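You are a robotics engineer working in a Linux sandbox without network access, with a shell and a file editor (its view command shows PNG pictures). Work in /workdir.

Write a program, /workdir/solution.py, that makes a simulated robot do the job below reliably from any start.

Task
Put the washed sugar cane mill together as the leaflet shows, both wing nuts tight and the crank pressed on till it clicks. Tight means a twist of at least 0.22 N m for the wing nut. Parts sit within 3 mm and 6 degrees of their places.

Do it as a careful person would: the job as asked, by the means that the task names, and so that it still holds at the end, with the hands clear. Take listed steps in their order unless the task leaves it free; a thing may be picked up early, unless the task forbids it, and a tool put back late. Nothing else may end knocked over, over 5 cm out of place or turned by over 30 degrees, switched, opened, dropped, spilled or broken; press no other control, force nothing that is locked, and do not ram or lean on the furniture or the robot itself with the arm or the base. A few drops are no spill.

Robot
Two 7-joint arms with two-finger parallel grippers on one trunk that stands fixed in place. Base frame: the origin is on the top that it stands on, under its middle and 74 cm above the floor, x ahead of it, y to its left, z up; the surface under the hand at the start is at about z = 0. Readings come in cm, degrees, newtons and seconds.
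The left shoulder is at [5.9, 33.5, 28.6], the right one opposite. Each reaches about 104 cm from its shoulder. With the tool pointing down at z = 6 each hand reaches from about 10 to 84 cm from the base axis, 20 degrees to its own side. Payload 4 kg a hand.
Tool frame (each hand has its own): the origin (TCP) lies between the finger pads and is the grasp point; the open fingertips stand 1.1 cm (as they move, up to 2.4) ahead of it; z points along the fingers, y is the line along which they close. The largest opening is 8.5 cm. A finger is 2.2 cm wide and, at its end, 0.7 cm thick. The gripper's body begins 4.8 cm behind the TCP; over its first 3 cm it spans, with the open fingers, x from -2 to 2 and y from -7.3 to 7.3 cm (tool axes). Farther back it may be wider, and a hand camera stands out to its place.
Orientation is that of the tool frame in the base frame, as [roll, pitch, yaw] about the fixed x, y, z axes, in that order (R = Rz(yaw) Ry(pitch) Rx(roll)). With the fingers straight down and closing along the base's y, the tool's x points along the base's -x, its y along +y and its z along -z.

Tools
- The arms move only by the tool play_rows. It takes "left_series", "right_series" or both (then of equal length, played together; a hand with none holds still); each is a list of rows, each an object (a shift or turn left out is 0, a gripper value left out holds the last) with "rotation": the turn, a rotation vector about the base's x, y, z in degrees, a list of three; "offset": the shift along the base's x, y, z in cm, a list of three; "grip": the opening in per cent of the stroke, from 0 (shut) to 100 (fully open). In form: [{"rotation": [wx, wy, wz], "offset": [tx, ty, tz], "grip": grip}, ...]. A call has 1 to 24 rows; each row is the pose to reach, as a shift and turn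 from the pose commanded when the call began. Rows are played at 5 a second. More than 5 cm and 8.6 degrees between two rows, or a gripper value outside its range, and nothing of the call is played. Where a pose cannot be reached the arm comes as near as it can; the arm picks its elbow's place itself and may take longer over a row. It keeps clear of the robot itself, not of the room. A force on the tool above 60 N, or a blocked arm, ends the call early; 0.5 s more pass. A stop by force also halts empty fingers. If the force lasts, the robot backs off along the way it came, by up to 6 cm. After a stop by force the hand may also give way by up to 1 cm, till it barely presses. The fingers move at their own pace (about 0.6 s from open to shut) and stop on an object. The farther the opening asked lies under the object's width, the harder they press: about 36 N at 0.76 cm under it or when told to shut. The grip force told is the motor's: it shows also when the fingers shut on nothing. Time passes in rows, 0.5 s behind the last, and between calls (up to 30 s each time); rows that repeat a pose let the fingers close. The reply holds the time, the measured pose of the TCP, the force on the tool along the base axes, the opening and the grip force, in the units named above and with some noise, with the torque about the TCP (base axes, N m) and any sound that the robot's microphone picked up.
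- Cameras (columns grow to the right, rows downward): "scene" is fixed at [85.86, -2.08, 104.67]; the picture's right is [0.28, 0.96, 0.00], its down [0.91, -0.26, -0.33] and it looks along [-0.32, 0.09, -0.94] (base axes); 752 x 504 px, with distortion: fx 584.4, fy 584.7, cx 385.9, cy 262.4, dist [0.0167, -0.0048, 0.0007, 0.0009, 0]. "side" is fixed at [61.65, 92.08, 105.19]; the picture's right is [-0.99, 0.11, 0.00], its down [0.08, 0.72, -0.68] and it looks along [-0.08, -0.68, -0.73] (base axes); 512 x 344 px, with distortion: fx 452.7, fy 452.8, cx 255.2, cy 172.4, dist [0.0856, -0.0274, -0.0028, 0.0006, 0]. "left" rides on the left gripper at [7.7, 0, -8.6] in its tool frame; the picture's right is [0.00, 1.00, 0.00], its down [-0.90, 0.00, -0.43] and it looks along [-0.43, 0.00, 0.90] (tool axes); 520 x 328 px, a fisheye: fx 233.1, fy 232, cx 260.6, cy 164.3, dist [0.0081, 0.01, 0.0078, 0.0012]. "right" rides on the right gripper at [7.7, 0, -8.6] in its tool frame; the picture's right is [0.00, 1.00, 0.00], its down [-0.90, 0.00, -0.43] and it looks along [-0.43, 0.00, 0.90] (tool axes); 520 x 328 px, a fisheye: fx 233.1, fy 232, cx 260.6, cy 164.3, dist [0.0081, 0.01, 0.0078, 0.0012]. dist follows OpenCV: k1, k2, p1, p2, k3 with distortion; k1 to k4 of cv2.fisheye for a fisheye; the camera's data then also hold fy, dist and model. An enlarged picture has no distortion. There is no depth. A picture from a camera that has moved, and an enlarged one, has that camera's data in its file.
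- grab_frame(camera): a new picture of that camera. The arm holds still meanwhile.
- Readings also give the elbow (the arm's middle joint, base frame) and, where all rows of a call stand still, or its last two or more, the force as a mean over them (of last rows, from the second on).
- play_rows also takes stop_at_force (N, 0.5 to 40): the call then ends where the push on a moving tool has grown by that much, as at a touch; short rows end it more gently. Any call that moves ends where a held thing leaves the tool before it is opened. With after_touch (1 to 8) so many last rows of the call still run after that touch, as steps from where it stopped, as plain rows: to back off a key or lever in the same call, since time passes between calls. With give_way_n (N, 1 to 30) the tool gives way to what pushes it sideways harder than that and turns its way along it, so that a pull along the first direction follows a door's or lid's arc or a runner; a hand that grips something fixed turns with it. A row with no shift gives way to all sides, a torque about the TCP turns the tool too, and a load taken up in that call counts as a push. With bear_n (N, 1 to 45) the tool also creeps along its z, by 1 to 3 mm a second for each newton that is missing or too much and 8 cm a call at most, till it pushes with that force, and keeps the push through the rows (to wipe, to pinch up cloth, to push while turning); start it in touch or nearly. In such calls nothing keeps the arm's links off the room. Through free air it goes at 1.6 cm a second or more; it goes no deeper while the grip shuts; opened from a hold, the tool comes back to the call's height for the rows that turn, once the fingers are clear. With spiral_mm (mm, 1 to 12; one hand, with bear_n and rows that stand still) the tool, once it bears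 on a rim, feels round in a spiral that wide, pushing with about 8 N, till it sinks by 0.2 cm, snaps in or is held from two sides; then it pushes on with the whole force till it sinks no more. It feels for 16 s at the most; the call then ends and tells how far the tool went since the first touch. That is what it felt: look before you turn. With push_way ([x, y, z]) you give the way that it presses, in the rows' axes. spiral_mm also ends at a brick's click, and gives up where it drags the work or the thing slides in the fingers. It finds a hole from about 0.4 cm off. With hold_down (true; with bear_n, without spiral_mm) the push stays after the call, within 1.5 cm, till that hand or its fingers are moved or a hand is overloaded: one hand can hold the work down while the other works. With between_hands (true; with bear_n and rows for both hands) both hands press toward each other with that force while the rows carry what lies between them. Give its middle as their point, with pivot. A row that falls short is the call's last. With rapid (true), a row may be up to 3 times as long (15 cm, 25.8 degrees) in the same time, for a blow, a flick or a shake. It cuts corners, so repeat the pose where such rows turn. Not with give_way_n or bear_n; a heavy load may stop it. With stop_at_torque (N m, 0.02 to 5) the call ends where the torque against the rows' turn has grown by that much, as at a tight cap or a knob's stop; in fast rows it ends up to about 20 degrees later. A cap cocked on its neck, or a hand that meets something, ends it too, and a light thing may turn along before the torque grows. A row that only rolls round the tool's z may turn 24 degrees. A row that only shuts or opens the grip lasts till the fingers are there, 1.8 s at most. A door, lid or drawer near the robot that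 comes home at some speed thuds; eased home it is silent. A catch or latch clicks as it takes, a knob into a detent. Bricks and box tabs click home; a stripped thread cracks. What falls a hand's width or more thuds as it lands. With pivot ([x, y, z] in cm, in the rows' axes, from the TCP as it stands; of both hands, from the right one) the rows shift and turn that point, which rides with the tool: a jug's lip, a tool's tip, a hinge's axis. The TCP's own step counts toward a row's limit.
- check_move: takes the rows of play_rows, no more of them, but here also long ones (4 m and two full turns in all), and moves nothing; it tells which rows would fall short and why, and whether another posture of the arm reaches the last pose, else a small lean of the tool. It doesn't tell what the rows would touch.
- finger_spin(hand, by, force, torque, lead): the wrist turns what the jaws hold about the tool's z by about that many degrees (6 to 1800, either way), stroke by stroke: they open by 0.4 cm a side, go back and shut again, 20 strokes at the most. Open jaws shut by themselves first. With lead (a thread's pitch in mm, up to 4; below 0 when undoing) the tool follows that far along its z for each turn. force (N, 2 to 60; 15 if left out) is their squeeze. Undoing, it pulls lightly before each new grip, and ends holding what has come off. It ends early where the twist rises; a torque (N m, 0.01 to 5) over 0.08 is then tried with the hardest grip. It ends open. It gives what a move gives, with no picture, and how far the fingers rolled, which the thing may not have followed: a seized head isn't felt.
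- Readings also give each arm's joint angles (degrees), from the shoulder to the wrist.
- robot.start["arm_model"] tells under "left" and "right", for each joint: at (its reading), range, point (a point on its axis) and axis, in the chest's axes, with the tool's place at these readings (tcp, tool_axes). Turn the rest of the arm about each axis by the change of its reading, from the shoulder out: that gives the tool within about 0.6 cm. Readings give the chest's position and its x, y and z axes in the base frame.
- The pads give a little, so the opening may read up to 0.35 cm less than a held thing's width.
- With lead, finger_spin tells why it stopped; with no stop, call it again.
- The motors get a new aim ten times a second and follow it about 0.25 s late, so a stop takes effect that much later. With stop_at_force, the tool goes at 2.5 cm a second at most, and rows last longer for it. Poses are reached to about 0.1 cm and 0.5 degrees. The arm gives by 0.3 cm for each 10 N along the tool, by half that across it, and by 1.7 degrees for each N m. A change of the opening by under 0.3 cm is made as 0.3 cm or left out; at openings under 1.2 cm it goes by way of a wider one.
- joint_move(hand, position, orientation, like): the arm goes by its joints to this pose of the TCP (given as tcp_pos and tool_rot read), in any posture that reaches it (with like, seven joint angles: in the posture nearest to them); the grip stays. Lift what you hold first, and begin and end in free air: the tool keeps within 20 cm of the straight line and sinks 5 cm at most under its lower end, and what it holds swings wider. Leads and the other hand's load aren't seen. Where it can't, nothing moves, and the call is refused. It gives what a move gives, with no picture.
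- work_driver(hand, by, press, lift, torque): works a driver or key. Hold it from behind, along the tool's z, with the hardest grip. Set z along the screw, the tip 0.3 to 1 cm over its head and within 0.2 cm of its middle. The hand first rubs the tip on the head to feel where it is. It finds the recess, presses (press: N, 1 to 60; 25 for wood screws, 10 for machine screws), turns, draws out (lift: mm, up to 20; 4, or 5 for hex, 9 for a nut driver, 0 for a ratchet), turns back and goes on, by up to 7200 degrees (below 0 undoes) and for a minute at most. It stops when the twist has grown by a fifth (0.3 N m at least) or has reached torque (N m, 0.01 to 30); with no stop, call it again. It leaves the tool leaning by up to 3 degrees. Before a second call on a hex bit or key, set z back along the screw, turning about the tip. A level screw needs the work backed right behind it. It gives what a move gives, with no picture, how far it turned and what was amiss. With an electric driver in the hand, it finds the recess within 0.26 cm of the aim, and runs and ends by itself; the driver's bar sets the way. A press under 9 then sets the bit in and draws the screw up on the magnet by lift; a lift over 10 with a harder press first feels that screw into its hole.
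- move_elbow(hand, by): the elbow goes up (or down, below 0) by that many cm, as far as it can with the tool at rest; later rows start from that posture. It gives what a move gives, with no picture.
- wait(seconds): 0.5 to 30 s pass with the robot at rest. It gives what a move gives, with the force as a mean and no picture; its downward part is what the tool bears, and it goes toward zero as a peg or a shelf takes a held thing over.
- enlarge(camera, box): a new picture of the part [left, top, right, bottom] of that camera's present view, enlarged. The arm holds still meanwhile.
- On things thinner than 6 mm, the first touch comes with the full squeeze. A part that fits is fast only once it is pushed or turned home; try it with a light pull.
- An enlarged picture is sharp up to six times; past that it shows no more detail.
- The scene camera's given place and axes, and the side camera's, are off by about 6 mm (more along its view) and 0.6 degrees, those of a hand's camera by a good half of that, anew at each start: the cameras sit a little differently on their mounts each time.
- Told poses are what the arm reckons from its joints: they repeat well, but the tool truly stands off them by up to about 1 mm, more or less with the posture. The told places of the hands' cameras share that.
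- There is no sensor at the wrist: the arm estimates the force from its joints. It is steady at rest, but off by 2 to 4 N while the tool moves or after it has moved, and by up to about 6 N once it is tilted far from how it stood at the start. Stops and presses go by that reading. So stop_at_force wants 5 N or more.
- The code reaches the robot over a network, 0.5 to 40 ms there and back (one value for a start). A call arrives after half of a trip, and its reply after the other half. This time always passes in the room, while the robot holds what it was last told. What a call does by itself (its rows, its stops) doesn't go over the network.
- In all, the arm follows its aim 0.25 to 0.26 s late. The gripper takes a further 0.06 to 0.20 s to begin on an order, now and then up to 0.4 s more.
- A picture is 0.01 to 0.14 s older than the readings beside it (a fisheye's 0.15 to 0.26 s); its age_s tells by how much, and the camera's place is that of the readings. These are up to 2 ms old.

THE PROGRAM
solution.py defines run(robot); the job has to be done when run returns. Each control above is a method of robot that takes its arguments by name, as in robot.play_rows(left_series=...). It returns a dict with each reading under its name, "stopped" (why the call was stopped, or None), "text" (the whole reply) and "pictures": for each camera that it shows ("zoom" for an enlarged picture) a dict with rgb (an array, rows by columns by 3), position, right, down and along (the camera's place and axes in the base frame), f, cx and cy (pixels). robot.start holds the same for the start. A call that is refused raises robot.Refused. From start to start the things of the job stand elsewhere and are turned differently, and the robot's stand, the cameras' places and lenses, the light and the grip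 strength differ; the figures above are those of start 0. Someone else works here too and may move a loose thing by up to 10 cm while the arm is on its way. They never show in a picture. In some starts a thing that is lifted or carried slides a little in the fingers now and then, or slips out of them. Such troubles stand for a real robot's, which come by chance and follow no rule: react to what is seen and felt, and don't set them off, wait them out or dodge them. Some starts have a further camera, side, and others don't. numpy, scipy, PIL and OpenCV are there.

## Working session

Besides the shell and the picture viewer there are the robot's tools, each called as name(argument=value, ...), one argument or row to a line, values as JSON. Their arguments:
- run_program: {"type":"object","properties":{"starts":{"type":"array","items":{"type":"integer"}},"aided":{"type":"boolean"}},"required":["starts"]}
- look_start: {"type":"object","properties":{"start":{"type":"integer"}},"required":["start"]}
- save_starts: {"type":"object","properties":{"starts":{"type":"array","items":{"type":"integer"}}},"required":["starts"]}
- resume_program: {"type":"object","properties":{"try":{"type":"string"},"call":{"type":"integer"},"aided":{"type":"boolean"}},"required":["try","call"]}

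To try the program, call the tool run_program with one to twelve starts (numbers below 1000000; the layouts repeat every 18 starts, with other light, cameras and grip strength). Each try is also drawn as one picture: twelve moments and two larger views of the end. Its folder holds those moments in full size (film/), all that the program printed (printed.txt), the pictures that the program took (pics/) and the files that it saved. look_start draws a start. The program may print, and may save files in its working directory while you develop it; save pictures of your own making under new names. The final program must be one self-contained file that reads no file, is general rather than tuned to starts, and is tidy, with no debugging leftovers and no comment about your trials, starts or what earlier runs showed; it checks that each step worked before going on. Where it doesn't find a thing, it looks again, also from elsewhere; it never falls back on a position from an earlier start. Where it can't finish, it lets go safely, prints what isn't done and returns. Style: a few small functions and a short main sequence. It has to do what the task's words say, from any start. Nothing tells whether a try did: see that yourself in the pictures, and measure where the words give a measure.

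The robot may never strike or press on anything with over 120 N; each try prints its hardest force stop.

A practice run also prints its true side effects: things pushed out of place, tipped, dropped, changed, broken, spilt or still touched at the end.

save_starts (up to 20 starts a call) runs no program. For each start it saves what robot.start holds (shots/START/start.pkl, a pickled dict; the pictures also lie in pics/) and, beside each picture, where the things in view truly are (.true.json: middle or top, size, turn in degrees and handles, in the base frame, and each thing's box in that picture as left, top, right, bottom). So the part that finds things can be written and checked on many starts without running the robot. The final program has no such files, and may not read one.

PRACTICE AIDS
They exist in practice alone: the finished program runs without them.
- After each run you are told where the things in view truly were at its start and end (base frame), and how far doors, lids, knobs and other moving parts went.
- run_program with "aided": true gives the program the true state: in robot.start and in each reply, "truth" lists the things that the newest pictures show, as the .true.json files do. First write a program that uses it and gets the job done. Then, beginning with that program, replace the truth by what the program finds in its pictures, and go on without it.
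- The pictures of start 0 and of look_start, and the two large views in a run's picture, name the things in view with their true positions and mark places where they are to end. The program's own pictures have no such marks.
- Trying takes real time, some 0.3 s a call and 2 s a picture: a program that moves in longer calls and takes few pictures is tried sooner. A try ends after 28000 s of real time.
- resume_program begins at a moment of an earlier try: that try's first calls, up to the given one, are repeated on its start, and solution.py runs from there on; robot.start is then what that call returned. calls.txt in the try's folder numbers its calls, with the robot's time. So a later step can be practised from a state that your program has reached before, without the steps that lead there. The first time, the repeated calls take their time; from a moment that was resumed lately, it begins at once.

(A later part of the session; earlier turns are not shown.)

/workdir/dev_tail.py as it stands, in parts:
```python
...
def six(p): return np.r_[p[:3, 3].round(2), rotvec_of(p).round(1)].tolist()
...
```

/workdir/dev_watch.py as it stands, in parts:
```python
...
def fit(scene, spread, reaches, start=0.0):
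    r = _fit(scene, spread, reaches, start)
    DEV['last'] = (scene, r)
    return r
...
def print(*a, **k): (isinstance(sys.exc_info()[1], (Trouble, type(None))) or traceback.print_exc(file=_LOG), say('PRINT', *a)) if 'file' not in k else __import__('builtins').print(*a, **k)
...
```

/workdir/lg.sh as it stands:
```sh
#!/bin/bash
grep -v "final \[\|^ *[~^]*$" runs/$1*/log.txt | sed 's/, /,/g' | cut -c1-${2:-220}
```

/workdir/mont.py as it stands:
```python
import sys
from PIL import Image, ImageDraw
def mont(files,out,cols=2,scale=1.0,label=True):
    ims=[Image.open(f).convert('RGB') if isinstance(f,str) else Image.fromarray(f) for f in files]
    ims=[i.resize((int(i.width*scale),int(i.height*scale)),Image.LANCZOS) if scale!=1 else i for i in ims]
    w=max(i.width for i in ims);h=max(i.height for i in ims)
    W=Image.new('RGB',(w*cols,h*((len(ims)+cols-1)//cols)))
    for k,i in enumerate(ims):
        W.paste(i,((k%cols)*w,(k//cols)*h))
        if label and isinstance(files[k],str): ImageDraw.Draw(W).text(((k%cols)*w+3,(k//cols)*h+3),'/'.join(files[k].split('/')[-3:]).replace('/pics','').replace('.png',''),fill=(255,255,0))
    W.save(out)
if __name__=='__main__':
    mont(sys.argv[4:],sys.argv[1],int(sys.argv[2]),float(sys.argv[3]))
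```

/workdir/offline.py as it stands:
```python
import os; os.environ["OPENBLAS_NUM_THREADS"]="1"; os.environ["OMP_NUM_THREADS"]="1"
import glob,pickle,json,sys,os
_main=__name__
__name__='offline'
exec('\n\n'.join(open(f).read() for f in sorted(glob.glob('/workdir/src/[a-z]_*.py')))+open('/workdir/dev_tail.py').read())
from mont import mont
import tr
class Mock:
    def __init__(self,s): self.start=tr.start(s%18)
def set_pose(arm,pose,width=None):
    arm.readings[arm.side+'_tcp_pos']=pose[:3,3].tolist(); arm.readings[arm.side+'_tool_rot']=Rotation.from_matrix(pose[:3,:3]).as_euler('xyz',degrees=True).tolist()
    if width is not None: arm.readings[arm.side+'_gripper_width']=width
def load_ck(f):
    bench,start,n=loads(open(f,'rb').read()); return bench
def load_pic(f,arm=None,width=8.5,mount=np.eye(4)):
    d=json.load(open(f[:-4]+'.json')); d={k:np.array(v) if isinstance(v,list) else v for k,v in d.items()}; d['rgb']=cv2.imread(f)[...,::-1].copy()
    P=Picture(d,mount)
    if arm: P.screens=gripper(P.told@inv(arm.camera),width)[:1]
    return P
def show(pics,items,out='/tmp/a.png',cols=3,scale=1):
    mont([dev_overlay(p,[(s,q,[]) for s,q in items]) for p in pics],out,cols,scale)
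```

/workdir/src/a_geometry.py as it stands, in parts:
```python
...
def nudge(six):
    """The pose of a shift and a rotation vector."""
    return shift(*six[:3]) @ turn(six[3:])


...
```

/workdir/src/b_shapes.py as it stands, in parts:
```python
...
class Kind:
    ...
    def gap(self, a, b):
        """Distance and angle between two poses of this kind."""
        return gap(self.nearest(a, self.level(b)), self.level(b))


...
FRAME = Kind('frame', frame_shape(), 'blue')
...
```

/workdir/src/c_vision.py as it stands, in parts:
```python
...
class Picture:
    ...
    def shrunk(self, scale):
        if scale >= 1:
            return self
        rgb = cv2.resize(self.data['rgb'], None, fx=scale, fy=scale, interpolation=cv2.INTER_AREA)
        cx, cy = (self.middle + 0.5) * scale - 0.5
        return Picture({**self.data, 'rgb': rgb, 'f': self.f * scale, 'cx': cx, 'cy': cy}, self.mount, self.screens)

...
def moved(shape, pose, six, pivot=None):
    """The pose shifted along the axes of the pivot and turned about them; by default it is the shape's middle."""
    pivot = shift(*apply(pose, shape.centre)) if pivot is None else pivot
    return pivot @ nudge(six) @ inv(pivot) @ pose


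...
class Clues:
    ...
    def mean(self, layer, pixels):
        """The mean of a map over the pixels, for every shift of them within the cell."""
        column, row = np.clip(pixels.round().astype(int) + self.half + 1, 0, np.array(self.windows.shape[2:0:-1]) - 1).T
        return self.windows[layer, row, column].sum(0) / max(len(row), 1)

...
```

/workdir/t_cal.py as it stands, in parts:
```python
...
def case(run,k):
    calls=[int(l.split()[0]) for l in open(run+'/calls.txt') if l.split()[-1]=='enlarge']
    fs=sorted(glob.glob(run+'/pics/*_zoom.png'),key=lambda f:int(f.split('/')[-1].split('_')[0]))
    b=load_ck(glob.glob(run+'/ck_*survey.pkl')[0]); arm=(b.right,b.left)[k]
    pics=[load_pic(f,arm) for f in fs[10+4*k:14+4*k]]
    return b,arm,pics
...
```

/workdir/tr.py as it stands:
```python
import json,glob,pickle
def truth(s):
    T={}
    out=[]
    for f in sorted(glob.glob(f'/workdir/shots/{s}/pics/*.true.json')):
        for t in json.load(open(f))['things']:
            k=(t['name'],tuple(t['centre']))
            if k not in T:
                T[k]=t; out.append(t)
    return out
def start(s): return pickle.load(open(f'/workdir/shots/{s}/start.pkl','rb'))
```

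```bash
cd /workdir; cat > t_cal3.py <<'E'
exec(open('/workdir/offline.py').read())
out={}
for k in (0,1): out.update(pickle.load(open(f'/tmp/cal{k}.pkl','rb')))
print(len(out))
E={n:[] for n in ('old','a','b','c')}; per={n:[] for n in E}; keys=[]
for key,(G,V,yaw) in sorted(out.items()):
    if not G: continue
    keys.append(key)
    for n in E:
        es=[]
        for told,loc,true,kind in G:
            P=told@V[n][0]; d=P[:3,:3]@loc; o=P[:3,3]
            hit=o+d*(true[2]-o[2])/d[2]
            es.append(np.linalg.norm((hit-true)[:2]))
        E[n]+=es; per[n].append(np.sqrt(np.mean(np.square(es))))
for n in E:
    e=np.array(E[n]); p=np.array(per[n]); print(n,len(e),'rms %.3f med %.3f p90 %.3f p99 %.3f'%(np.sqrt((e**2).mean()),np.median(e),np.percentile(e,90),np.percentile(e,99)),'worst arms',np.sort(p)[-5:].round(2))
for n in 'abc':
    ys=np.array([ (np.degrees(np.arctan2(V[n][2][1,0],V[n][2][0,0]))-float(y)+180)%360-180 for G,V,y in out.values()])
    sh=np.array([min(V[n][1]) for G,V,y in out.values()])
    print(n,'yaw rms %.2f'%np.sqrt((ys**2).mean()),np.sort(np.abs(ys))[-5:].round(2),'min shares',np.sort(sh)[:6].round(2),np.median(sh).round(2))
for key,(G,V,y) in out.items():
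    if '128' in key[0]:
        print(key,y,[(n,np.round(V[n][1],2),six(V[n][2]),V[n][4].round(2)) for n in 'abc'])
w=np.argsort(per['old'])[-6:]
for i in w: print(keys[i],[round(per[n][i],2) for n in E],len(out[keys[i]][0]))
E
python3 t_cal3.py
```

```text
108
old 713 rms 0.085 med 0.060 p90 0.120 p99 0.266 worst arms [0.17 0.17 0.18 0.18 0.2 ]
a 713 rms 0.102 med 0.069 p90 0.155 p99 0.284 worst arms [0.19 0.19 0.2  0.21 0.22]
b 713 rms 0.102 med 0.071 p90 0.156 p99 0.282 worst arms [0.19 0.19 0.2  0.2  0.21]
c 713 rms 0.101 med 0.071 p90 0.153 p99 0.281 worst arms [0.19 0.19 0.19 0.2  0.22]
a yaw rms 0.37 [0.62 0.64 0.65 0.68 0.99] min shares [0.67 0.68 0.69 0.7  0.7  0.71] 0.79
b yaw rms 0.37 [0.61 0.61 0.62 0.66 0.8 ] min shares [0.68 0.7  0.71 0.71 0.71 0.72] 0.79
c yaw rms 0.40 [0.63 0.72 0.73 0.74 1.61] min shares [0.63 0.64 0.65 0.67 0.67 0.71] 0.79
('runs/051_start128', 0) 128.0 [('a', array([0.83, 0.89, 0.9 , 0.8 ]), [46.63, -2.59, 0.0, -0.0, 0.0, 129.0], array([-0.03, -0.19, -0.47, -0.19,  0.02, -0.5 ])), ('b', array([0.88, 0.89, 0.9 , 0.85]), [46.6, -2.5, 0.0, -0.0, 0.0, 128.8], array([-0.04, -0.17, -0.45, -0.15, -0.03, -0.29])), ('c', array([0.82, 0.85, 0.88, 0.63]), [46.65, -2.67, 0.0, -0.0, 0.0, 129.6], array([-0.14, -0.17, -0.51, -0.18,  0.35, -0.96]))]
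('runs/051_start128', 1) 128.0 [('a', array([0.8 , 0.74, 0.87, 0.86]), [46.7, -2.52, 0.0, -0.0, 0.0, 128.4], array([-0.14, -0.23,  0.42, -0.13, -0.  , -0.04])), ('b', array([0.8 , 0.74, 0.87, 0.85]), [46.68, -2.5, 0.0, -0.0, 0.0, 128.4], array([-0.13, -0.24,  0.43, -0.14, -0.02, -0.03])), ('c', array([0.8 , 0.74, 0.86, 0.85]), [46.7, -2.53, 0.0, -0.0, 0.0, 128.4], array([-0.15, -0.23,  0.41, -0.12,  0.01, -0.05]))]
('runs/037_start74', 1) [np.float64(0.16), np.float64(0.19), np.float64(0.19), np.float64(0.19)] 10
('runs/040_start75', 0) [np.float64(0.17), np.float64(0.17), np.float64(0.17), np.float64(0.16)] 9
('runs/034_start57', 1) [np.float64(0.17), np.float64(0.12), np.float64(0.13), np.float64(0.12)] 4
('runs/051_start126', 1) [np.float64(0.18), np.float64(0.15), np.float64(0.16), np.float64(0.15)] 3
('runs/051_start128', 0) [np.float64(0.18), np.float64(0.22), np.float64(0.2), np.float64(0.22)] 5
('runs/040_start77', 1) [np.float64(0.2), np.float64(0.19), np.float64(0.19), np.float64(0.19)] 11
```

```bash
cd /workdir; cat runs/0[345]*/log.txt | grep -a calibrated | tail -5; cat > t_cal4.py <<'E'
exec(open('/workdir/t_cal.py').read().split("if _main")[0])
out={}
for k in (0,1): out.update(pickle.load(open(f'/tmp/cal{k}.pkl','rb')))
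res=[]
for (run,k),(G,V,y) in sorted(out.items())[int(sys.argv[1])::2]:
    b,arm,pics=case(run,k); shape=FRAME.shape
    rough=V['b'][2]; numbers=np.r_[np.zeros(6),V['b'][4]]
    for scale in (0.4,1.0):
        small = [picture.shrunk(scale) for picture in pics]
        numbers, shares = fit(lambda n: [(p, p.told @ nudge(n[6:]), shape, moved(shape, rough, n[:6]), []) for p in small],
                              [2, 2, 0.01, 0.01, 0.01, 2, 0.4, 0.4, 0.6, 0.4, 0.4, 0.4], (5, 4, 3, 2), numbers)
    m=nudge(numbers[6:]); d=gap(m,V['old'][0])
    P=moved(shape, rough, numbers[:6])
    res.append((min(shares),run,k,np.round(shares,2),np.round(d,2),round((np.degrees(np.arctan2(P[1,0],P[0,0]))-float(y)+180)%360-180,2),numbers[6:].round(2)))
for r in sorted(res,key=lambda r:r[0])[:8]: print(*r[1:])
print(np.percentile([r[0] for r in res],[10,50,90]).round(2))
E
(OMP_NUM_THREADS=1 python3 t_cal4.py 0 > /tmp/c0.txt & OMP_NUM_THREADS=1 python3 t_cal4.py 1 > /tmp/c1.txt; wait); cat /tmp/c0.txt /tmp/c1.txt
```

```text
[62 96s] calibrated left [0.11, 0.28, 0.01, 0.1, -0.3, -0.1] err [0.08, 0.01, 0.15] yaw 102.6/102.0 tilt 0.0/0 (call 62)
[39 56s] calibrated right [-0.42, -0.16, 0.12, -0.1, -0.1, -0.2] err [0.0, -0.03, 0.16] yaw 99.2/99.0 tilt 0.0/0 (call 39)
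[63 95s] calibrated left [0.18, 0.04, 0.18, 0.1, 0.1, -0.6] err [-0.08, -0.0, 0.15] yaw 99.8/99.0 tilt 0.0/0 (call 63)
[38 48s] calibrated right [0.03, 0.06, 0.38, 0.2, -0.2, -0.2] err [-0.04, 0.05, 0.16] yaw 126.6/127.0 tilt 0.0/0 (call 38)
[61 87s] calibrated left [-0.15, 0.49, -0.27, 0.2, 0.4, 0.1] err [-0.14, -0.02, 0.15] yaw 126.7/127.0 tilt 0.0/0 (call 61)
runs/051_start128 0 [0.54 0.78 0.82 0.39] [0.15 0.16] 2.34 [-0.47 -0.3  -0.53 -0.43  0.94 -1.25]
runs/051_start125 0 [0.68 0.81 0.82 0.48] [0.11 0.14] -0.74 [ 0.01 -0.49  0.29 -0.06 -0.46 -0.31]
runs/037_start73 0 [0.52 0.82 0.69 0.65] [0.02 0.2 ] 1.19 [-0.21 -0.21  0.2   0.07  0.94 -0.83]
runs/032_start61 0 [0.75 0.78 0.82 0.53] [0.18 0.19] -0.25 [-0.    0.15 -0.11  0.03 -0.21 -0.1 ]
runs/034_start59 0 [0.77 0.57 0.83 0.55] [0.16 0.18] 0.46 [ 0.02 -0.13  0.1   0.34 -0.15  0.25]
runs/037_start69 0 [0.55 0.78 0.7  0.69] [0.18 0.39] 0.32 [-0.01 -0.19 -1.03 -0.02  0.05 -0.2 ]
runs/032_start58 0 [0.55 0.81 0.85 0.71] [0.09 0.41] -0.05 [-0.19 -0.22 -0.42 -0.06  0.12 -0.17]
runs/033_start58 0 [0.57 0.81 0.85 0.68] [0.07 0.37] 0.06 [-0.21 -0.23 -0.42 -0.11  0.17 -0.27]
[0.55 0.71 0.78]
runs/032_start63 1 [0.69 0.77 0.61 0.78] [0.05 0.27] -0.21 [-0.15  0.07  0.09  0.24  0.17 -0.12]
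runs/033_start63 1 [0.7  0.78 0.64 0.78] [0.08 0.44] -0.05 [-0.11  0.07  0.07  0.26  0.14 -0.27]
runs/034_start63 1 [0.71 0.78 0.66 0.77] [0.07 0.41] -0.04 [-0.13  0.09  0.06  0.24  0.13 -0.28]
runs/037_start69 1 [0.78 0.78 0.67 0.81] [0.1  0.13] 0.05 [ 0.22  0.08  0.4   0.19  0.37 -0.12]
runs/037_start68 1 [0.67 0.83 0.89 0.69] [0.29 0.66] -1.09 [ 0.27 -0.07 -0.06 -0.14 -0.29  0.25]
runs/032_start65 1 [0.74 0.67 0.79 0.71] [0.09 0.16] -0.53 [ 0.21  0.06 -0.13  0.16 -0.16  0.25]
runs/040_start83 1 [0.71 0.68 0.79 0.8 ] [0.09 0.21] -0.02 [-0.01  0.05  0.51 -0.07 -0.09 -0.14]
runs/034_start55 1 [0.78 0.89 0.71 0.81] [0.05 0.12] -0.09 [-0.03 -0.23  0.96 -0.32 -0.27 -0.19]
[0.67 0.76 0.8 ]
```

```bash
cd /workdir; ./lg.sh 051_start128 200 | head -90
```

```text
[13 28s] sightings frame [(2.22,0.65),(1.34,0.32),(1.23,0.27),(1.06,0.23),(1.02,0.28),(0.93,0.21)] err [0.58,-0.05,-0.15] yaw 128.2/128.0 tilt 0.0/0 (call 13)
[13 28s] merit frame 2.22
[17 34s] leaflet err [0.13,-0.18,-0.16] yaw 129.4/129.0 tilt 0.0/0 (call 17)
[19 35s]     move_elbow right hand out of reach,approached as far as the arm can: row 1
[21 37s]     move_elbow right hand out of reach,approached as far as the arm can: row 1
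[37 48s]     move_elbow right hand out of reach,approached as far as the arm can: row 1
[41 66s] calibrated right [-0.5,-0.22,-0.41,-0.3,1.0,-1.2] err [0.08,-0.19,0.15] yaw 130.3/128.0 tilt 0.0/0 (call 41)
[41 67s]    shares [0.52,0.85,0.79,0.48]
[51 78s]     move_elbow left hand out of reach,approached as far as the arm can: row 1
[61 85s]     move_elbow left hand out of reach,approached as far as the arm can: row 1
[64 103s] calibrated left [-0.15,-0.25,0.4,-0.2,-0.1,0.1] err [0.08,-0.06,0.16] yaw 128.3/128.0 tilt 0.0/0 (call 64)
[64 103s]    shares [0.8,0.73,0.86,0.84]
[64 110s] sightings long board [(2.12,0.62),(1.22,0.28),(1.15,0.32),(0.92,0.15),(0.91,0.2),(0.62,0.17)] err [0.17,0.02,0.0] yaw 135.5/136.0 tilt 0.0/0 (call 64)
[64 110s] merit long board 2.12
[69 114s]    survey ['long board'] moved [-0.03,-0.03,-0.02,-0.0,-0.0,0.1] share 0.82 fig 3 err [0.15,-0.01,-0.02] yaw 135.6/136.0 tilt 0.0/0 (call 69)
[69 119s] sightings wide board [(2.08,0.55),(2.08,0.55),(1.45,0.39),(1.44,0.39),(1.05,0.18),(0.9,0.18)] err [0.05,-0.21,0.0] yaw -45.4/135.0 tilt 0.0/0 (call 65)
[69 119s] merit wide board 2.08
[77 127s]    survey ['wide board'] moved [-0.23,0.05,-0.0,-0.0,-0.0,2.1] share 0.53 fig 4 err [-0.18,-0.16,0.0] yaw -43.3/135.0 tilt 0.0/0 (call 77)
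[77 131s] sightings top plate [(2.95,0.79),(2.94,0.79),(2.23,0.47),(2.01,0.45),(1.51,0.4),(1.17,0.25)] err [0.04,-0.37,-0.01] yaw -89.1/91.0 tilt 3.0/0 (call 77)
[77 131s] merit top plate 2.95
[77 136s] sightings crank [(3.12,0.92),(2.36,0.55),(2.25,0.53),(2.19,0.58),(1.73,0.49),(1.55,0.41)] err [0.02,0.34,0.01] yaw 135.4/-134.0 tilt 89.9/90 (call 77)
[77 136s] merit crank 3.12
[77 155s] sightings bearing block [(3.04,0.88),(2.97,0.86),(2.91,0.85),(2.89,0.85),(1.88,0.52),(1.86,0.46)] err [0.2,-0.32,0.0] yaw -171.8/9.0 tilt 0.0/0 (call 77)
[77 155s] merit bearing block 3.04
[77 173s] sightings bearing block [(2.97,0.86),(2.91,0.85),(2.89,0.85),(1.91,0.52),(1.88,0.52),(1.86,0.46)] err [0.1,-0.06,0.0] yaw -158.5/-159.0 tilt 0.1/0 (call 77)
[77 173s] merit bearing block 2.97
[77 184s] sightings juice pan [(2.69,0.76),(2.69,0.76),(2.66,0.75),(2.57,0.71),(2.57,0.72),(2.56,0.71)] err [0.33,-0.53,-0.67] yaw -59.4/-59.0 tilt 2.8/7 (call 77)
[77 184s] merit juice pan 2.69
[77 191s] sightings drive roller [(2.3,0.6),(1.81,0.46),(1.65,0.53),(1.54,0.48),(1.42,0.51),(1.28,0.4)] err [-0.24,0.28,-0.01] yaw 136.4/-134.0 tilt 1.0/90 (call 77)
[77 191s] merit drive roller 2.3
[77 200s] sightings lower roller [(2.3,0.68),(1.44,0.38),(1.24,0.32),(1.21,0.34),(1.18,0.32),(1.04,0.28)] err [-0.09,0.31,-0.04] yaw 136.0/-135.0 tilt 2.2/90 (call 77)
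[77 200s] merit lower roller 2.3
[77 264s] sightings wing nut [(2.76,0.78),(2.73,0.77),(2.7,0.79),(2.22,0.64),(2.15,0.61),(2.09,0.58)] err [0.0,0.53,-0.04] yaw -60.2/-60.0 tilt 90.1/90 (call 77)
[77 264s] merit wing nut 2.76
[77 320s] sightings wing nut [(2.7,0.79),(2.64,0.77),(2.22,0.64),(2.15,0.61),(1.94,0.58),(1.57,0.46)] err [0.0,0.67,-0.04] yaw 109.9/111.0 tilt 89.8/90 (call 77)
[77 320s] merit wing nut 2.7
[77 327s] sightings sieve [(2.49,0.8),(1.38,0.51),(1.04,0.37),(0.94,0.37),(0.74,0.28),(0.62,0.36)] err [0.2,-0.25,0.0] yaw 134.7/135.0 tilt 0.0/0 (call 77)
[77 327s] merit sieve 2.49
[77 327s] CHECKPOINT survey
[82 344s] sightings juice pan [(2.65,0.76),(2.39,0.61),(2.37,0.59),(2.36,0.57),(2.36,0.58),(2.35,0.61)] err [-0.11,0.3,0.02] yaw -57.6/-59.0 tilt 3.8/7 (call 82)
[82 345s] plan juice pan right grip 0 final True pick [-6.0,58.0,61.0,1.0,64.0,51.0] put [37.0,52.0,74.0,-0.0,54.0,-91.0] [46.88,-2.41,1.41]
[85 349s]     move_elbow right hand out of reach,approached as far as the arm can: row 1
[88 351s]    <genexpr> ['juice pan'] moved [-0.04,0.04,-0.16,3.0,2.0,-0.1] share 0.78 fig 7 err [-0.15,0.34,-0.15] yaw -57.7/-59.0 tilt 7.1/7 (call 88)
[88 352s]    <genexpr> ['juice pan'] moved [-0.04,0.04,-0.16,3.0,2.0,-0.1] share 0.78 fig 8 err [-0.15,0.34,-0.15] yaw -57.7/-59.0 tilt 7.1/7 (call 88)
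[88 353s]    grasp ['juice pan'] moved [0.02,-0.04,0.03,-0.1,0.2,0.1] share 0.8 fig 9 err [-0.13,0.3,-0.12] yaw -57.5/-59.0 tilt 7.2/7 (call 88)
[91 354s]    shut to 0.26 [-0.8,1.6,-1.0]
[93 356s]    held juice pan moved [0.0,0.0,-0.4] [-0.21,0.02,0.03] fig 10 toolerr [-0.23,0.01,0.11] bias 0.03 err [-0.01,0.03,-0.08] yaw -57.5/-58.0 tilt 7.0/7 (call 93)
[94 357s] SLIDE juice pan [-0.04,0.07,0.19] down in tool [0.1,-0.0,1.0] at [67.0,-39.0,7.0] -58.0 8 lift
[94 357s] taken juice pan width 0.26 force 37.7 [-0.6,1.2,-2.3] in hand [-0.17,0.02,0.03,0.0,0.0,-0.4]
[95 360s] SLIDE juice pan [0.02,0.17,1.21] down in tool [0.1,0.0,1.0] at [65.0,-19.0,18.0] 25.0 3 travel
[97 364s] SLIDE juice pan [-0.03,0.06,0.27] down in tool [-0.0,-0.0,1.0] at [53.0,2.0,20.0] 128.0 8 travel
[100 366s]    see_frame ['frame'] moved [0.09,-0.22,-0.03,-0.0,-0.0,1.3] share 0.79 fig 11 
[100 375s]    held juice pan moved [0.0,-3.8,0.1] [-0.01,0.02,1.11] fig 12 toolerr [-0.15,-0.23,-0.44] bias 0.03 err [-0.09,-0.26,0.44] yaw 128.0/128.0 tilt 4.0/7 (call 100)
[103 379s]    see_frame ['frame'] moved [-0.02,0.04,-0.02,-0.1,-0.1,0.2] share 0.81 fig 13 
[103 384s]    held juice pan moved [-0.1,0.0,0.1] [0.02,0.01,0.01] fig 14 toolerr [-0.15,-0.17,-0.38] bias 0.03 err [-0.02,-0.25,0.37] yaw 129.3/129.0 tilt 0.3/10 (call 103)
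[105 389s] SLIDE juice pan [-0.07,-0.09,-0.24] down in tool [-0.1,0.0,1.0] at [53.0,2.0,7.0] 129.0 7 ease_in
[107 392s]    see_frame ['frame'] moved [-0.17,-0.0,-0.01,-0.0,-0.1,0.3] share 0.77 fig 15 
[107 393s]    held juice pan moved [-0.1,-0.1,0.1] [-0.41,0.0,0.73] fig 16 toolerr [-0.55,-0.09,0.57] bias 0.03 err [0.16,-0.46,-0.61] yaw 129.6/129.0 tilt 0.3/7 (call 105)
[108 394s] SLIDE juice pan [0.03,0.06,0.29] down in tool [-0.1,-0.0,1.0] at [52.0,2.0,8.0] 130.0 10 line_up
[110 396s]    see_frame ['frame'] moved [-0.02,0.01,0.0,-0.1,-0.2,0.0] share 0.8 fig 17 
[110 399s]    held juice pan moved [-0.0,-1.1,0.0] [-0.08,0.01,0.34] fig 18 toolerr [-0.62,-0.2,0.6] bias 0.03 err [0.02,-0.36,-0.04] yaw 130.4/129.0 tilt 1.0/7 (call 105)
[111 400s] SLIDE juice pan [-0.04,0.05,0.29] down in tool [-0.1,0.0,1.0] at [52.0,2.0,8.0] 131.0 11 line_up
[113 402s]    see_frame ['frame'] moved [-0.01,0.03,-0.0,-0.1,-0.2,0.0] share 0.82 fig 19 
[113 417s]    held juice pan moved [-0.1,0.1,0.1] [0.03,-0.0,0.01] fig 20 toolerr [-0.56,-0.28,0.39] bias 0.03 err [0.03,-0.38,0.27] yaw 130.2/129.0 tilt 0.7/7 (call 107)
[115 420s] SLIDE juice pan [-0.12,-0.24,-1.04] down in tool [-0.1,-0.0,1.0] at [52.0,2.0,7.0] 130.0 6 ease_in
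[115 420s] let go at [-0.1,-0.4,1.52,-0.3,-0.2,-0.1] z 1.52 force [5.5,-2.4,0.5]
[119 423s]    seen_in ['juice pan'] moved [0.16,-0.01,-0.05,-0.1,-1.0,-0.4] share 0.75 fig 21 err [0.07,-0.18,-0.06] yaw 129.7/128.0 tilt 1.2/0 (call 119)
[119 423s] CHECKPOINT pan
[121 424s]     move_elbow right hand out of reach,approached as far as the arm can: row 1
[125 427s] sightings sieve [(2.49,0.87),(0.85,0.29)] err [-0.29,0.28,-0.0] yaw 136.9/135.0 tilt 0.0/0 (call 125)
[125 428s] plan sieve right grip 0 final True pick [18.0,58.0,58.0,-0.0,64.0,61.0] put [37.0,46.0,84.0,-0.0,50.0,87.0] [49.48,-0.32,1.8]
[129 430s]     move_elbow right hand out of reach,approached as far as the arm can: row 1
[132 432s]    <genexpr> ['sieve'] moved [0.05,-0.01,-0.02,-0.0,0.0,0.3] share 0.67 fig 23 err [-0.24,0.27,-0.02] yaw 137.2/135.0 tilt 0.0/0 (call 132)
[132 432s]    <genexpr> ['sieve'] moved [0.05,-0.01,-0.02,-0.0,0.0,0.3] share 0.67 fig 24 err [-0.24,0.27,-0.02] yaw 137.2/135.0 tilt 0.0/0 (call 132)
[132 433s]    grasp ['sieve'] moved [0.01,0.0,-0.0,-0.0,0.0,-0.1] share 0.71 fig 25 err [-0.23,0.27,-0.02] yaw 137.1/135.0 tilt 0.0/0 (call 132)
[135 435s]    shut to 0.33 [-1.8,-0.4,1.6]
[137 436s]    held sieve moved [0.0,-0.0,0.1] [0.06,0.03,0.0] fig 26 toolerr [-0.25,0.06,-0.01] bias -0.0 err [-0.25,0.19,0.01] yaw -43.1/136.0 tilt 0.6/1 (call 137)
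[138 436s] taken sieve width 0.26 force 36.8 [-0.8,1.9,-1.9] in hand [0.06,0.03,0.0,0.0,-0.0,0.1]
[142 441s]    see_frame ['frame'] moved [0.07,0.04,-0.05,-0.1,0.1,-0.2] share 0.81 fig 27 
[142 446s]    held sieve moved [-0.1,0.0,0.0] [-0.0,0.01,-0.0] fig 28 toolerr [-0.1,0.12,-0.03] bias -0.0 err [-0.06,0.1,0.03] yaw -50.0/130.0 tilt 0.1/1 (call 139)
[145 450s]    see_frame ['frame'] moved [-0.03,0.09,-0.02,-0.0,-0.0,0.2] share 0.69 fig 29 
[145 452s]    held sieve moved [0.0,0.0,-0.0] [-0.0,0.01,-0.0] fig 30 toolerr [-0.25,0.17,-0.05] bias -0.0 err [-0.29,0.08,0.05] yaw -50.2/129.0 tilt 0.4/0 (call 145)
[147 453s]     play_rows stopped in row 4 (right hand): FORCE
[149 454s]     play_rows stopped in row 3 (right hand): FORCE
[151 460s]     play_rows the right tool went since the first touch: [-0.25,0.23,-1.4] stopped in row 3 (right hand): it sank and bears again,or is held from two sides; the commanded pose is now the me
[151 460s] let go at [0.47,-3.69,2.01,-1.7,-0.6,179.2] z 1.99 force [-1.0,3.2,1.8]
[155 464s]    seen_in ['sieve'] moved [0.0,0.18,-0.08,-0.6,1.0,1.4] share 0.72 fig 31 err [0.02,-0.03,-0.1] yaw -48.4/129.0 tilt 1.2/0 (call 155)
[155 464s] CHECKPOINT sieve
[163 473s] sightings lower roller [(1.88,0.52),(0.96,0.29),(0.92,0.22),(0.91,0.26),(0.85,0.2),(0.41,0.2)] err [0.05,-0.09,-0.04] yaw 135.5/-135.0 tilt 4.6/90 (call 163)
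[168 484s] sightings lower roller [(1.89,0.51),(0.95,0.21),(0.95,0.21),(0.94,0.21),(0.92,0.2),(0.92,0.21),(0.92,0.22),(0.91,0.21),(0.9,0.2),(0.88,0.46),(0.87,0.21),(0.86,0.45),(0.85,0.45),(0.81,0.21),
```

```bash
cd /workdir; cat > /tmp/t.py <<'E'
exec(open('/workdir/offline.py').read())
out={}
for k in (0,1): out.update(pickle.load(open(f'/tmp/cal{k}.pkl','rb')))
np.set_printoptions(suppress=True,linewidth=200)
for key in [('runs/051_start128',0),('runs/051_start125',0),('runs/037_start73',0),('runs/051_start128',1)]:
    print(key); print(out[key][1]['b'][3].reshape(4,6).round(2))
for k in (0,1):
    A=np.array([V['b'][3].reshape(4,6) for (r,kk),(G,V,y) in out.items() if kk==k])
    print(k,'mean\n',A.mean(0).round(3),'\nstd\n',A.std(0).round(3))
    M=np.array([V['b'][4] for (r,kk),(G,V,y) in out.items() if kk==k]); print('mount',M.mean(0).round(2),M.std(0).round(2))
    M=np.array([six(V['old'][0]) for (r,kk),(G,V,y) in out.items() if kk==k]); print('old mount',M.mean(0).round(2),M.std(0).round(2))
E
python3 /tmp/t.py; ./lg.sh 051_start128 220 | awk -F'[][ ]' '$2>=185 && $2<=260' | head -60
```

```text
('runs/051_start128', 0)
[[ 0.05  0.04 -0.05  0.25  0.27  0.16]
 [-0.06 -0.05 -0.04  0.24 -0.01 -0.11]
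 [-0.08  0.03 -0.07 -0.11 -0.21 -0.24]
 [ 0.09 -0.03  0.14 -0.42 -0.06  0.12]]
('runs/051_start125', 0)
[[-0.02  0.04  0.05 -0.08 -0.06 -0.02]
 [-0.01 -0.05 -0.06  0.   -0.09 -0.07]
 [ 0.06 -0.07 -0.04  0.06  0.04  0.  ]
 [-0.04  0.06  0.06  0.03  0.07 -0.05]]
('runs/037_start73', 0)
[[ 0.04  0.04 -0.    0.08  0.04  0.03]
 [-0.05 -0.04 -0.03  0.05 -0.1  -0.11]
 [-0.03 -0.04 -0.04 -0.04 -0.02 -0.03]
 [ 0.05  0.03  0.08 -0.07  0.15  0.09]]
('runs/051_start128', 1)
[[-0.01  0.03  0.03  0.04 -0.07  0.02]
 [-0.01 -0.05 -0.03 -0.04 -0.05 -0.06]
 [-0.01 -0.   -0.03  0.02  0.01  0.05]
 [ 0.02  0.01  0.04 -0.06  0.1  -0.03]]
0 mean
 [[-0.006  0.035  0.033  0.01   0.058  0.017]
 [-0.006 -0.041 -0.042  0.039  0.019  0.019]
 [-0.003 -0.026 -0.048 -0.    -0.03  -0.046]
 [ 0.017  0.027  0.058 -0.043 -0.051  0.007]] 
std
 [[0.017 0.018 0.029 0.072 0.067 0.036]
 [0.017 0.023 0.019 0.054 0.052 0.057]
 [0.023 0.021 0.023 0.063 0.046 0.054]
 [0.023 0.019 0.025 0.071 0.067 0.033]]
mount [ 0.02 -0.07  0.05  0.02 -0.01 -0.01] [0.17 0.18 0.4  0.16 0.19 0.17]
old mount [ 0.   -0.08  0.03  0.01  0.02 -0.03] [0.2  0.2  0.4  0.18 0.29 0.27]
1 mean
 [[-0.002  0.025  0.034  0.05   0.002  0.001]
 [-0.003 -0.019 -0.044  0.01  -0.019 -0.033]
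 [ 0.004 -0.013 -0.023 -0.017  0.008  0.004]
 [ 0.006  0.007  0.041 -0.04   0.013  0.009]] 
std
 [[0.012 0.019 0.016 0.061 0.075 0.027]
 [0.016 0.022 0.017 0.034 0.053 0.054]
 [0.013 0.019 0.027 0.063 0.067 0.058]
 [0.012 0.016 0.021 0.051 0.072 0.026]]
mount [ 0.09  0.01  0.25  0.01  0.02 -0.08] [0.2  0.22 0.36 0.17 0.24 0.2 ]
old mount [ 0.08  0.01  0.24  0.02  0.05 -0.11] [0.23 0.23 0.36 0.21 0.28 0.27]
[187 507s]    see_frame ['frame'] moved [0.02,-0.05,0.05,-0.1,-0.0,-0.3] share 0.85 fig 39 
[187 508s]    held lower roller moved [0.0,0.0,-0.0] [0.0,0.01,0.0] fig 40 toolerr [0.08,0.04,-0.08] bias -0.03 err [0.01,0.0,0.07] yaw 128.6/41.0 tilt 11.3/88 (call 185)
[189 511s]     play_rows stopped in row 17 (left hand): FORCE
[189 511s] let go at [0.07,3.75,6.58,-11.1,-0.1,-0.3] z 6.64 force [-0.3,-0.6,-6.4]
[193 513s]    seen_in ['lower roller'] moved [0.04,0.04,-0.03,-1.1,-0.1,0.6] share 0.64 fig 41 err [0.08,-0.02,-0.02] yaw 128.9/38.0 tilt 10.6/90 (call 193)
[193 513s] CHECKPOINT roller
[201 526s] sightings bearing block [(2.58,0.79),(1.62,0.31),(1.45,0.28),(1.31,0.28),(1.27,0.27),(1.04,0.23)] err [-0.13,0.4,0.0] yaw 10.9/9.0 tilt 0.2/0 (call 201)
[201 527s] plan bearing block right grip 0 final True pick [10.0,62.0,50.0,-0.0,68.0,89.0] put [43.0,31.0,94.0,-0.0,55.0,5.0] [40.51,-0.86,12.7]
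[206 531s]    <genexpr> ['bearing block'] moved [0.06,0.01,-0.03,0.0,-0.1,0.3] share 0.36 fig 43 err [-0.07,0.4,-0.03] yaw 11.2/9.0 tilt 0.1/0 (call 206)
[206 533s]    <genexpr> ['bearing block'] moved [0.06,0.01,-0.03,0.0,-0.1,0.3] share 0.36 fig 44 err [-0.07,0.4,-0.03] yaw 11.2/9.0 tilt 0.1/0 (call 206)
[206 533s]    grasp ['bearing block'] moved [0.01,-0.02,0.0,0.0,-0.1,0.0] share 0.39 fig 45 err [-0.06,0.38,-0.02] yaw 11.3/9.0 tilt 0.1/0 (call 206)
[209 535s]    shut to 1.82 [-1.0,1.9,3.0]
[211 537s]    held bearing block moved [0.0,0.0,-0.0] [0.0,0.0,0.0] fig 46 toolerr [-0.44,0.09,-0.02] bias 0.0 err [-0.06,0.41,0.02] yaw 11.1/9.0 tilt 0.3/0 (call 208)
[211 537s] PRINT fit_part: the bearing block sits askew in the fingers
[214 541s]     move_elbow right hand out of reach,approached as far as the arm can: row 1
[218 544s] let go at [-29.8,-7.83,2.34,-0.4,-0.0,-117.1] z 2.42 force [-1.1,1.9,3.3]
[225 553s] sightings bearing block [(2.51,0.63),(1.83,0.39),(1.63,0.34),(1.39,0.3),(1.35,0.29),(1.31,0.26)] err [0.07,0.33,0.01] yaw -167.3/11.0 tilt 0.2/0 (call 218)
[230 581s] sightings bearing block [(1.93,0.51),(1.91,0.52),(1.91,0.51),(1.89,0.51),(1.84,0.44),(1.79,0.34),(1.73,0.25),(1.63,0.44),(1.38,0.45),(1.36,0.34),(1.16,0.26),(1.12,0.19),(1.06,0.37),(1.03,0.26),(1.02,0.24),(1.0
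[230 582s] plan bearing block right grip 0 final True pick [14.0,62.0,50.0,-8.0,67.0,-86.0] put [43.0,31.0,94.0,-0.0,55.0,5.0] [40.51,-0.86,12.7]
[237 591s]    <genexpr> ['bearing block'] moved [-0.14,-0.03,-0.01,-0.0,0.0,-0.8] share 0.24 fig 48 err [-0.07,0.07,-0.05] yaw -167.4/11.0 tilt 7.8/0 (call 218)
[237 591s]    <genexpr> ['bearing block'] moved [-0.14,-0.03,-0.01,-0.0,0.0,-0.8] share 0.24 fig 49 err [-0.07,0.07,-0.05] yaw -167.4/11.0 tilt 7.8/0 (call 218)
[237 591s]    grasp ['bearing block'] moved [0.01,-0.05,0.01,0.0,0.1,0.0] share 0.55 fig 50 err [-0.06,0.02,-0.05] yaw -167.4/11.0 tilt 7.8/0 (call 218)
[240 593s]    shut to 1.82 [0.0,2.5,1.8]
[242 595s]    held bearing block moved [0.0,-0.0,-0.0] [-0.07,0.0,0.01] fig 51 toolerr [0.03,0.05,-0.0] bias -0.05 err [-0.08,0.01,-0.0] yaw -167.4/11.0 tilt 7.7/0 (call 218)
[243 596s] taken bearing block width 1.82 force 41.2 [0.6,1.3,0.2] in hand [-0.07,0.01,0.01,0.0,-0.0,-0.0]
[248 602s]    see_frame ['frame'] moved [0.07,0.2,0.02,-0.0,0.0,0.9] share 0.63 fig 52 
[248 609s]    held bearing block moved [0.0,0.0,-0.0] [-0.02,-0.0,-0.02] fig 53 toolerr [-0.07,0.03,-0.01] bias -0.05 err [-0.04,-0.07,0.01] yaw 128.2/-52.0 tilt 0.1/7 (call 248)
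[251 613s]    see_frame ['frame'] moved [-0.08,0.03,0.02,-0.0,0.0,0.5] share 0.68 fig 54 
[251 615s]    held bearing block moved [0.0,0.0,-0.0] [-0.01,0.0,-0.0] fig 55 toolerr [-0.14,0.0,0.01] bias -0.05 err [-0.1,-0.09,-0.01] yaw 129.4/-51.0 tilt 0.0/7 (call 251)
[253 616s]     play_rows stopped in row 4 (right hand): FORCE
[255 618s]     play_rows stopped in row 2 (right hand): FORCE
[257 623s]     play_rows the right tool went since the first touch: [-0.31,-0.09,-0.86] stopped in row 3 (right hand): it sank and bears again,or is held from two sides; the commanded pose is now the measured one
[258 623s] PRINT fit_part: the bearing block does not go in
```

```bash
cd /workdir; cat t_gripped.py; cat offline.py; cat src/dev_watch.py 2>/dev/null || cat dev_watch.py
```

```text
exec(open('/workdir/offline.py').read())
import re,ast,collections
R=collections.defaultdict(list)
class A: pass
for f in sorted(glob.glob('runs/03[4-9]*/log.txt')+glob.glob('runs/04*/log.txt')):
    L=open(f).read().split('\n')
    for k,l in enumerate(L):
        m=re.search(r'held (.*) moved (\[.*?\]) (\[.*?\]) fig (\d+) toolerr',l)
        if m and 'shut to' in L[k-1]:
            try: pic,kind,pose,before,width,placed,t,*_=loads(open(f[:-7]+'h%03d.pkl'%int(m[4]),'rb').read())
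            except Exception as e: continue
            if not t: continue
            arm,bench=A(),A(); arm.pose,arm.in_hand,arm.width,arm.bias=pose,before,width,np.eye(4); arm.held=Thing(kind,pose@before); bench.placed=lambda:placed
            out=[]
            for spread,doubt in (((0.4,0.4,0.2),0.6),((0.1,0.1,0.2),0.15),((0.15,0.15,0.2),0.3)):
                seen,share=fit_held(bench,arm,pic,spread,doubt)
                sight=kind.middle(seen)-pic.pose[:3,3]
                bias=sight*(kind.middle(seen)-arm.held.middle)[2]/min(sight[2],-5)
                e=pose[:3,:3].T@(kind.middle(seen)-bias-t['centre'])
                out.append(np.r_[e,share,np.linalg.norm(kind.middle(seen)-arm.held.middle)])
            e0=pose[:3,:3].T@(arm.held.middle-t['centre'])
            if abs(e0[2])<0.25: R[kind.name].append((f[5:-8],m[4],np.array(out),e0))
for k,v in R.items():
    o=np.array([x[2] for x in v]); e0=np.array([x[3] for x in v])
    print(k,len(v),'none',np.percentile(np.hypot(e0[:,0],e0[:,1]),[50,90,100]).round(2))
    for j in range(o.shape[1]): print('   ',j,np.percentile(np.hypot(o[:,j,0],o[:,j,1]),[50,90,100]).round(2),'share',np.percentile(o[:,j,3],[0,10,50]).round(2),'move',np.percentile(o[:,j,4],[50,90,100]).round(2))
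    for x in v:
        if x[2][0,4]>0.35 or x[2][0,3]>x[2][1,3]+0.1: print('       ',x[0],x[1],x[3].round(2),x[2].round(2).tolist())
import os; os.environ["OPENBLAS_NUM_THREADS"]="1"; os.environ["OMP_NUM_THREADS"]="1"
import glob,pickle,json,sys,os
_main=__name__
__name__='offline'
exec('\n\n'.join(open(f).read() for f in sorted(glob.glob('/workdir/src/[a-z]_*.py')))+open('/workdir/dev_tail.py').read())
from mont import mont
import tr
class Mock:
    def __init__(self,s): self.start=tr.start(s%18)
def set_pose(arm,pose,width=None):
    arm.readings[arm.side+'_tcp_pos']=pose[:3,3].tolist(); arm.readings[arm.side+'_tool_rot']=Rotation.from_matrix(pose[:3,:3]).as_euler('xyz',degrees=True).tolist()
    if width is not None: arm.readings[arm.side+'_gripper_width']=width
def load_ck(f):
    bench,start,n=loads(open(f,'rb').read()); return bench
def load_pic(f,arm=None,width=8.5,mount=np.eye(4)):
    d=json.load(open(f[:-4]+'.json')); d={k:np.array(v) if isinstance(v,list) else v for k,v in d.items()}; d['rgb']=cv2.imread(f)[...,::-1].copy()
    P=Picture(d,mount)
    if arm: P.screens=gripper(P.told@inv(arm.camera),width)[:1]
    return P
def show(pics,items,out='/tmp/a.png',cols=3,scale=1):
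    mont([dev_overlay(p,[(s,q,[]) for s,q in items]) for p in pics],out,cols,scale)
watch('calibrate', lambda r, bench, arm: say('calibrated', arm.side, six(arm.mount), dev_truth(bench.frame)))
_fit = fit
def fit(scene, spread, reaches, start=0.0):
    r = _fit(scene, spread, reaches, start)
    DEV['last'] = (scene, r)
    return r
def show_last(tag):
    scene, (numbers, shares) = DEV['last']
    ims = {}
    for pic, cam, shape, pose, screens in scene(numbers):
        ims.setdefault(id(pic), (pic, []))[1].append((shape, pic.pose @ inv(cam) @ pose, screens))
    ims = [dev_overlay(*v) for v in ims.values()]
    h = max(i.shape[0] for i in ims)
    dev_save(tag, [np.pad(i, ((0, h - i.shape[0]), (0, 0), (0, 0))) for i in ims])
    return np.round(shares, 2).tolist()
watch('calibrate', lambda r, bench, arm: say('   shares', show_last('cal')))
watch('sightings', lambda r, bench, picture, kind, *a: say('sightings', kind.name, [(round(float(m), 2), round(float(s), 2)) for m, s, p in r], dev_truth(Thing(kind, r[0][2])) if r else ''))
def _added(r, bench, picture, kind, *a):
    t = bench.things[-1]
    if kind is SIEVE:
        say('final', [(t.kind.name, dev_truth(t)) for t in bench.things])
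        dev_save('survey', [cv2.resize(dev_overlay(picture, [(t.shape, t.pose, []) for t in bench.things]), None, fx=1, fy=1)])
watch('add_best', _added)
watch('add_leaflet', lambda r, bench, p: say('leaflet', dev_truth(bench.things[-1])))
def _refined(r, pictures, shape, pose, spread, screens, doubt, pivot=None):
    caller = sys._getframe(2).f_code.co_name
    if caller in ('at_rest', 'leaning'): caller = sys._getframe(3).f_code.co_name
    if caller == '<listcomp>': caller = 'sits'
    if caller == '<genexpr>': caller = sys._getframe(3).f_code.co_name.replace('see_', '')
    if caller == 'fit_held': return
    if caller in ('sightings', 'calibrate', 'add_leaflet', 'find_on_mill') or sys._getframe(4).f_code.co_name == 'find_on_mill' and caller != 'seen_in': return
    name = [v.name for v in _G.values() if isinstance(v, Kind) and v.shape is shape]
    pv = shift(*apply(pose, shape.centre)) if pivot is None else pivot
    d = six(inv(pv) @ r[0] @ inv(pose) @ pv)
    ims = [dev_overlay(p, [(shape, r[0], screens)]) for p in pictures]
    dev_save(caller, ims)
    kind = [v for v in _G.values() if isinstance(v, Kind) and v.shape is shape]
    say('  ', caller, name, 'moved', d, 'share', round(r[1], 2), 'fig', DEV['fig'], dev_truth(Thing(kind[0], r[0])) if kind and shape is not FRAME.shape else '')
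    open(f"f{DEV['fig']:03d}.pkl", 'wb').write(dumps((pictures, shape, pose, spread, screens, doubt, pivot, r)))
watch('refine', _refined)
watch('inspect', lambda r, bench, thing, spot: r and dev_save('inspect', [dev_overlay(p, [(thing.shape, thing.pose, [])]) for p in r]))
watch('plan', lambda r, bench, thing, goal, fitters: say('plan', thing.kind.name, r[0].side, 'grip', 99 if r[1].grip in WING_TIPS else (GRIPS[thing.kind]+[r[1].grip]).index(r[1].grip), 'final', r[2], 'pick', r[0].posture(r[1].start @ r[1].grip.pose).round().tolist(), 'put', r[0].posture(r[1].end @ r[1].grip.pose).round().tolist(), six(r[1].end)[:3]))
watch('take', lambda r, bench, arm, thing, carry, first: say('taken', thing.kind.name, 'width', arm.width, 'force', arm.reading('gripper_force'), arm.reading('wrist_force').tolist(), 'in hand', six(arm.in_hand @ carry.grip.pose)))
_sw = Arm.set_width
def _set_width(self, w):
    _sw(self, w)
    if w in (0, 3.15, 6.9) and sys._getframe(1).f_code.co_name != 'tighten': say('   shut to', self.width, self.reading('wrist_force').tolist())
Arm.set_width = _set_width
watch('let_go', before=lambda bench, arm: arm.held and say('let go at', six(inv(DEV['bench'].frame.pose) @ arm.pose @ arm.in_hand), 'z', round((arm.pose @ arm.in_hand)[2, 3], 2), 'force', arm.reading('wrist_force').tolist()))
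def dev_elbow(arm): return round(float(np.linalg.norm(arm.reading('elbow') - arm.links(arm.posture(arm.pose))[1][:3, 3])), 1)
def dev_state(arm, tag): say(tag, six(inv(DEV['bench'].frame.pose) @ arm.pose @ arm.in_hand), 'F', arm.reading('wrist_force').tolist(), 'T', arm.reading('wrist_torque').tolist(), 'w', arm.width, 'roll', arm.posture(arm.pose).round()[5], 'elbow', dev_elbow(arm), arm.readings['time_s'])
watch('seen_in', lambda r, bench, thing, seat, pic: r is not None or say('PRINT NOT SITTING', thing.kind.name))
watch('is_tight', lambda r, arm: dev_state(arm, f'tight {r}'), lambda arm: dev_state(arm, 'stopped'))

def print(*a, **k): (isinstance(sys.exc_info()[1], (Trouble, type(None))) or traceback.print_exc(file=_LOG), say('PRINT', *a)) if 'file' not in k else __import__('builtins').print(*a, **k)
watch('bear', lambda r, arm, way, force: dev_state(arm, f'bear {force} went {r:.2f}'))
watch('hold_mill', lambda r, bench, arm: say('holder', arm.posture(arm.pose).round().tolist(), arm.reading('wrist_force').tolist()))
watch('add_best', lambda r, bench, picture, kind: say('merit', kind.name, round(float(r), 2)))
_cnt = {}
watch('fit_part', lambda r, bench, thing: checkpoint(bench, thing.kind.name.split()[-1]))
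watch('tighten', lambda r, bench, thing: checkpoint(bench, 'tight'))
watch('survey', lambda r, bench: checkpoint(bench, 'survey'))

watch('stand_up', lambda r, bench, arm, nut, *a: dev_state(arm, 'stood up'))
def dev_true(thing, where):
    names = [n for n in DEV['truth'] if thing.kind.name.split()[-1] in n and thing.kind.name.split()[0] in n]
    c = [v for n in names for v in DEV['truth'][n].values() if v[0] == DEV['n']]
    return min(c, key=lambda v: np.linalg.norm(where - v[1]['centre']))[1] if c else None
def _heldwatch(f):
  def g(bench, arm, picture):
    thing, before = arm.held, arm.in_hand
    t = dev_true(thing, thing.kind.middle(arm.pose @ before))
    try: f(bench, arm, picture)
    finally:
        dev_save('held', [dev_overlay(picture, [(thing.shape, arm.pose @ arm.bias @ arm.in_hand, bench.placed())])])
        open(f"h{DEV['fig']:03d}.pkl", 'wb').write(dumps((picture, thing.kind, arm.pose, before, arm.width, bench.placed(), t, (), DEV.get('takes', 0))))
        d = inv(arm.pose)[:3, :3] @ (thing.kind.middle(arm.pose @ arm.in_hand) - t['centre']) if t else np.zeros(3)
        say('   held', thing.kind.name, 'moved', six(arm.in_hand @ inv(before))[3:], (thing.kind.middle(arm.in_hand) - thing.kind.middle(before)).round(2).tolist(), 'fig', DEV['fig'], 'toolerr', d.round(2).tolist(), 'bias', round(arm.bias[2, 3], 2), dev_truth(thing))
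  return g
see_held, see_gripped = _heldwatch(see_held), _heldwatch(see_gripped)
def _track(name):
    for arm in (DEV['bench'].arms if 'bench' in DEV else []):
        key = 'track' + arm.side
        if not arm.held or arm.held.seat is not None: DEV.pop(key, 0); continue
        t = dev_true(arm.held, arm.held.kind.middle(arm.pose @ arm.in_hand))
        if t:
            c = apply(inv(arm.pose), t['centre'])
            if key in DEV and np.linalg.norm(c - DEV[key]) > 0.2:
                say('SLIDE', arm.held.kind.name, (c - DEV[key]).round(2).tolist(), 'down in tool', (-arm.pose[2, :3]).round(1).tolist(), 'at', arm.pose[:3, 3].round().tolist(), t['yaw'], t['tilt'], sys._getframe(4).f_code.co_name); DEV[key] = c
            DEV.setdefault(key, c)
_call = Arm.call
def _c(self, control, **k):
    r = _call(self, control, **k); _track(control)
    e = dev_elbow(self)
    if e > 15 and control == 'play_rows' and DEV['n'] > 3: say('ELBOW', self.side, e, sys._getframe(4).f_code.co_name, self.posture(self.pose).round().tolist(), self.reading('elbow').round().tolist())
    return r
Arm.call = _c
watch('take', before=lambda *a: DEV.update(takes=DEV.get('takes', 0) + 1))

watch('hand_over', lambda r, bench, giver, pose, carry: say('PRINT handed over at', pose[:3, 3].round().tolist(), r.width, r.reading('wrist_force').tolist()))

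watch('find_on_mill', lambda r, bench, thing: (say('PRINT on mill', thing.kind.name, bool(r), thing.seat is not None, dev_truth(thing)), r and dev_save('onmill', [dev_overlay(p, [(thing.shape, thing.pose, [])]) for p in r])))
```

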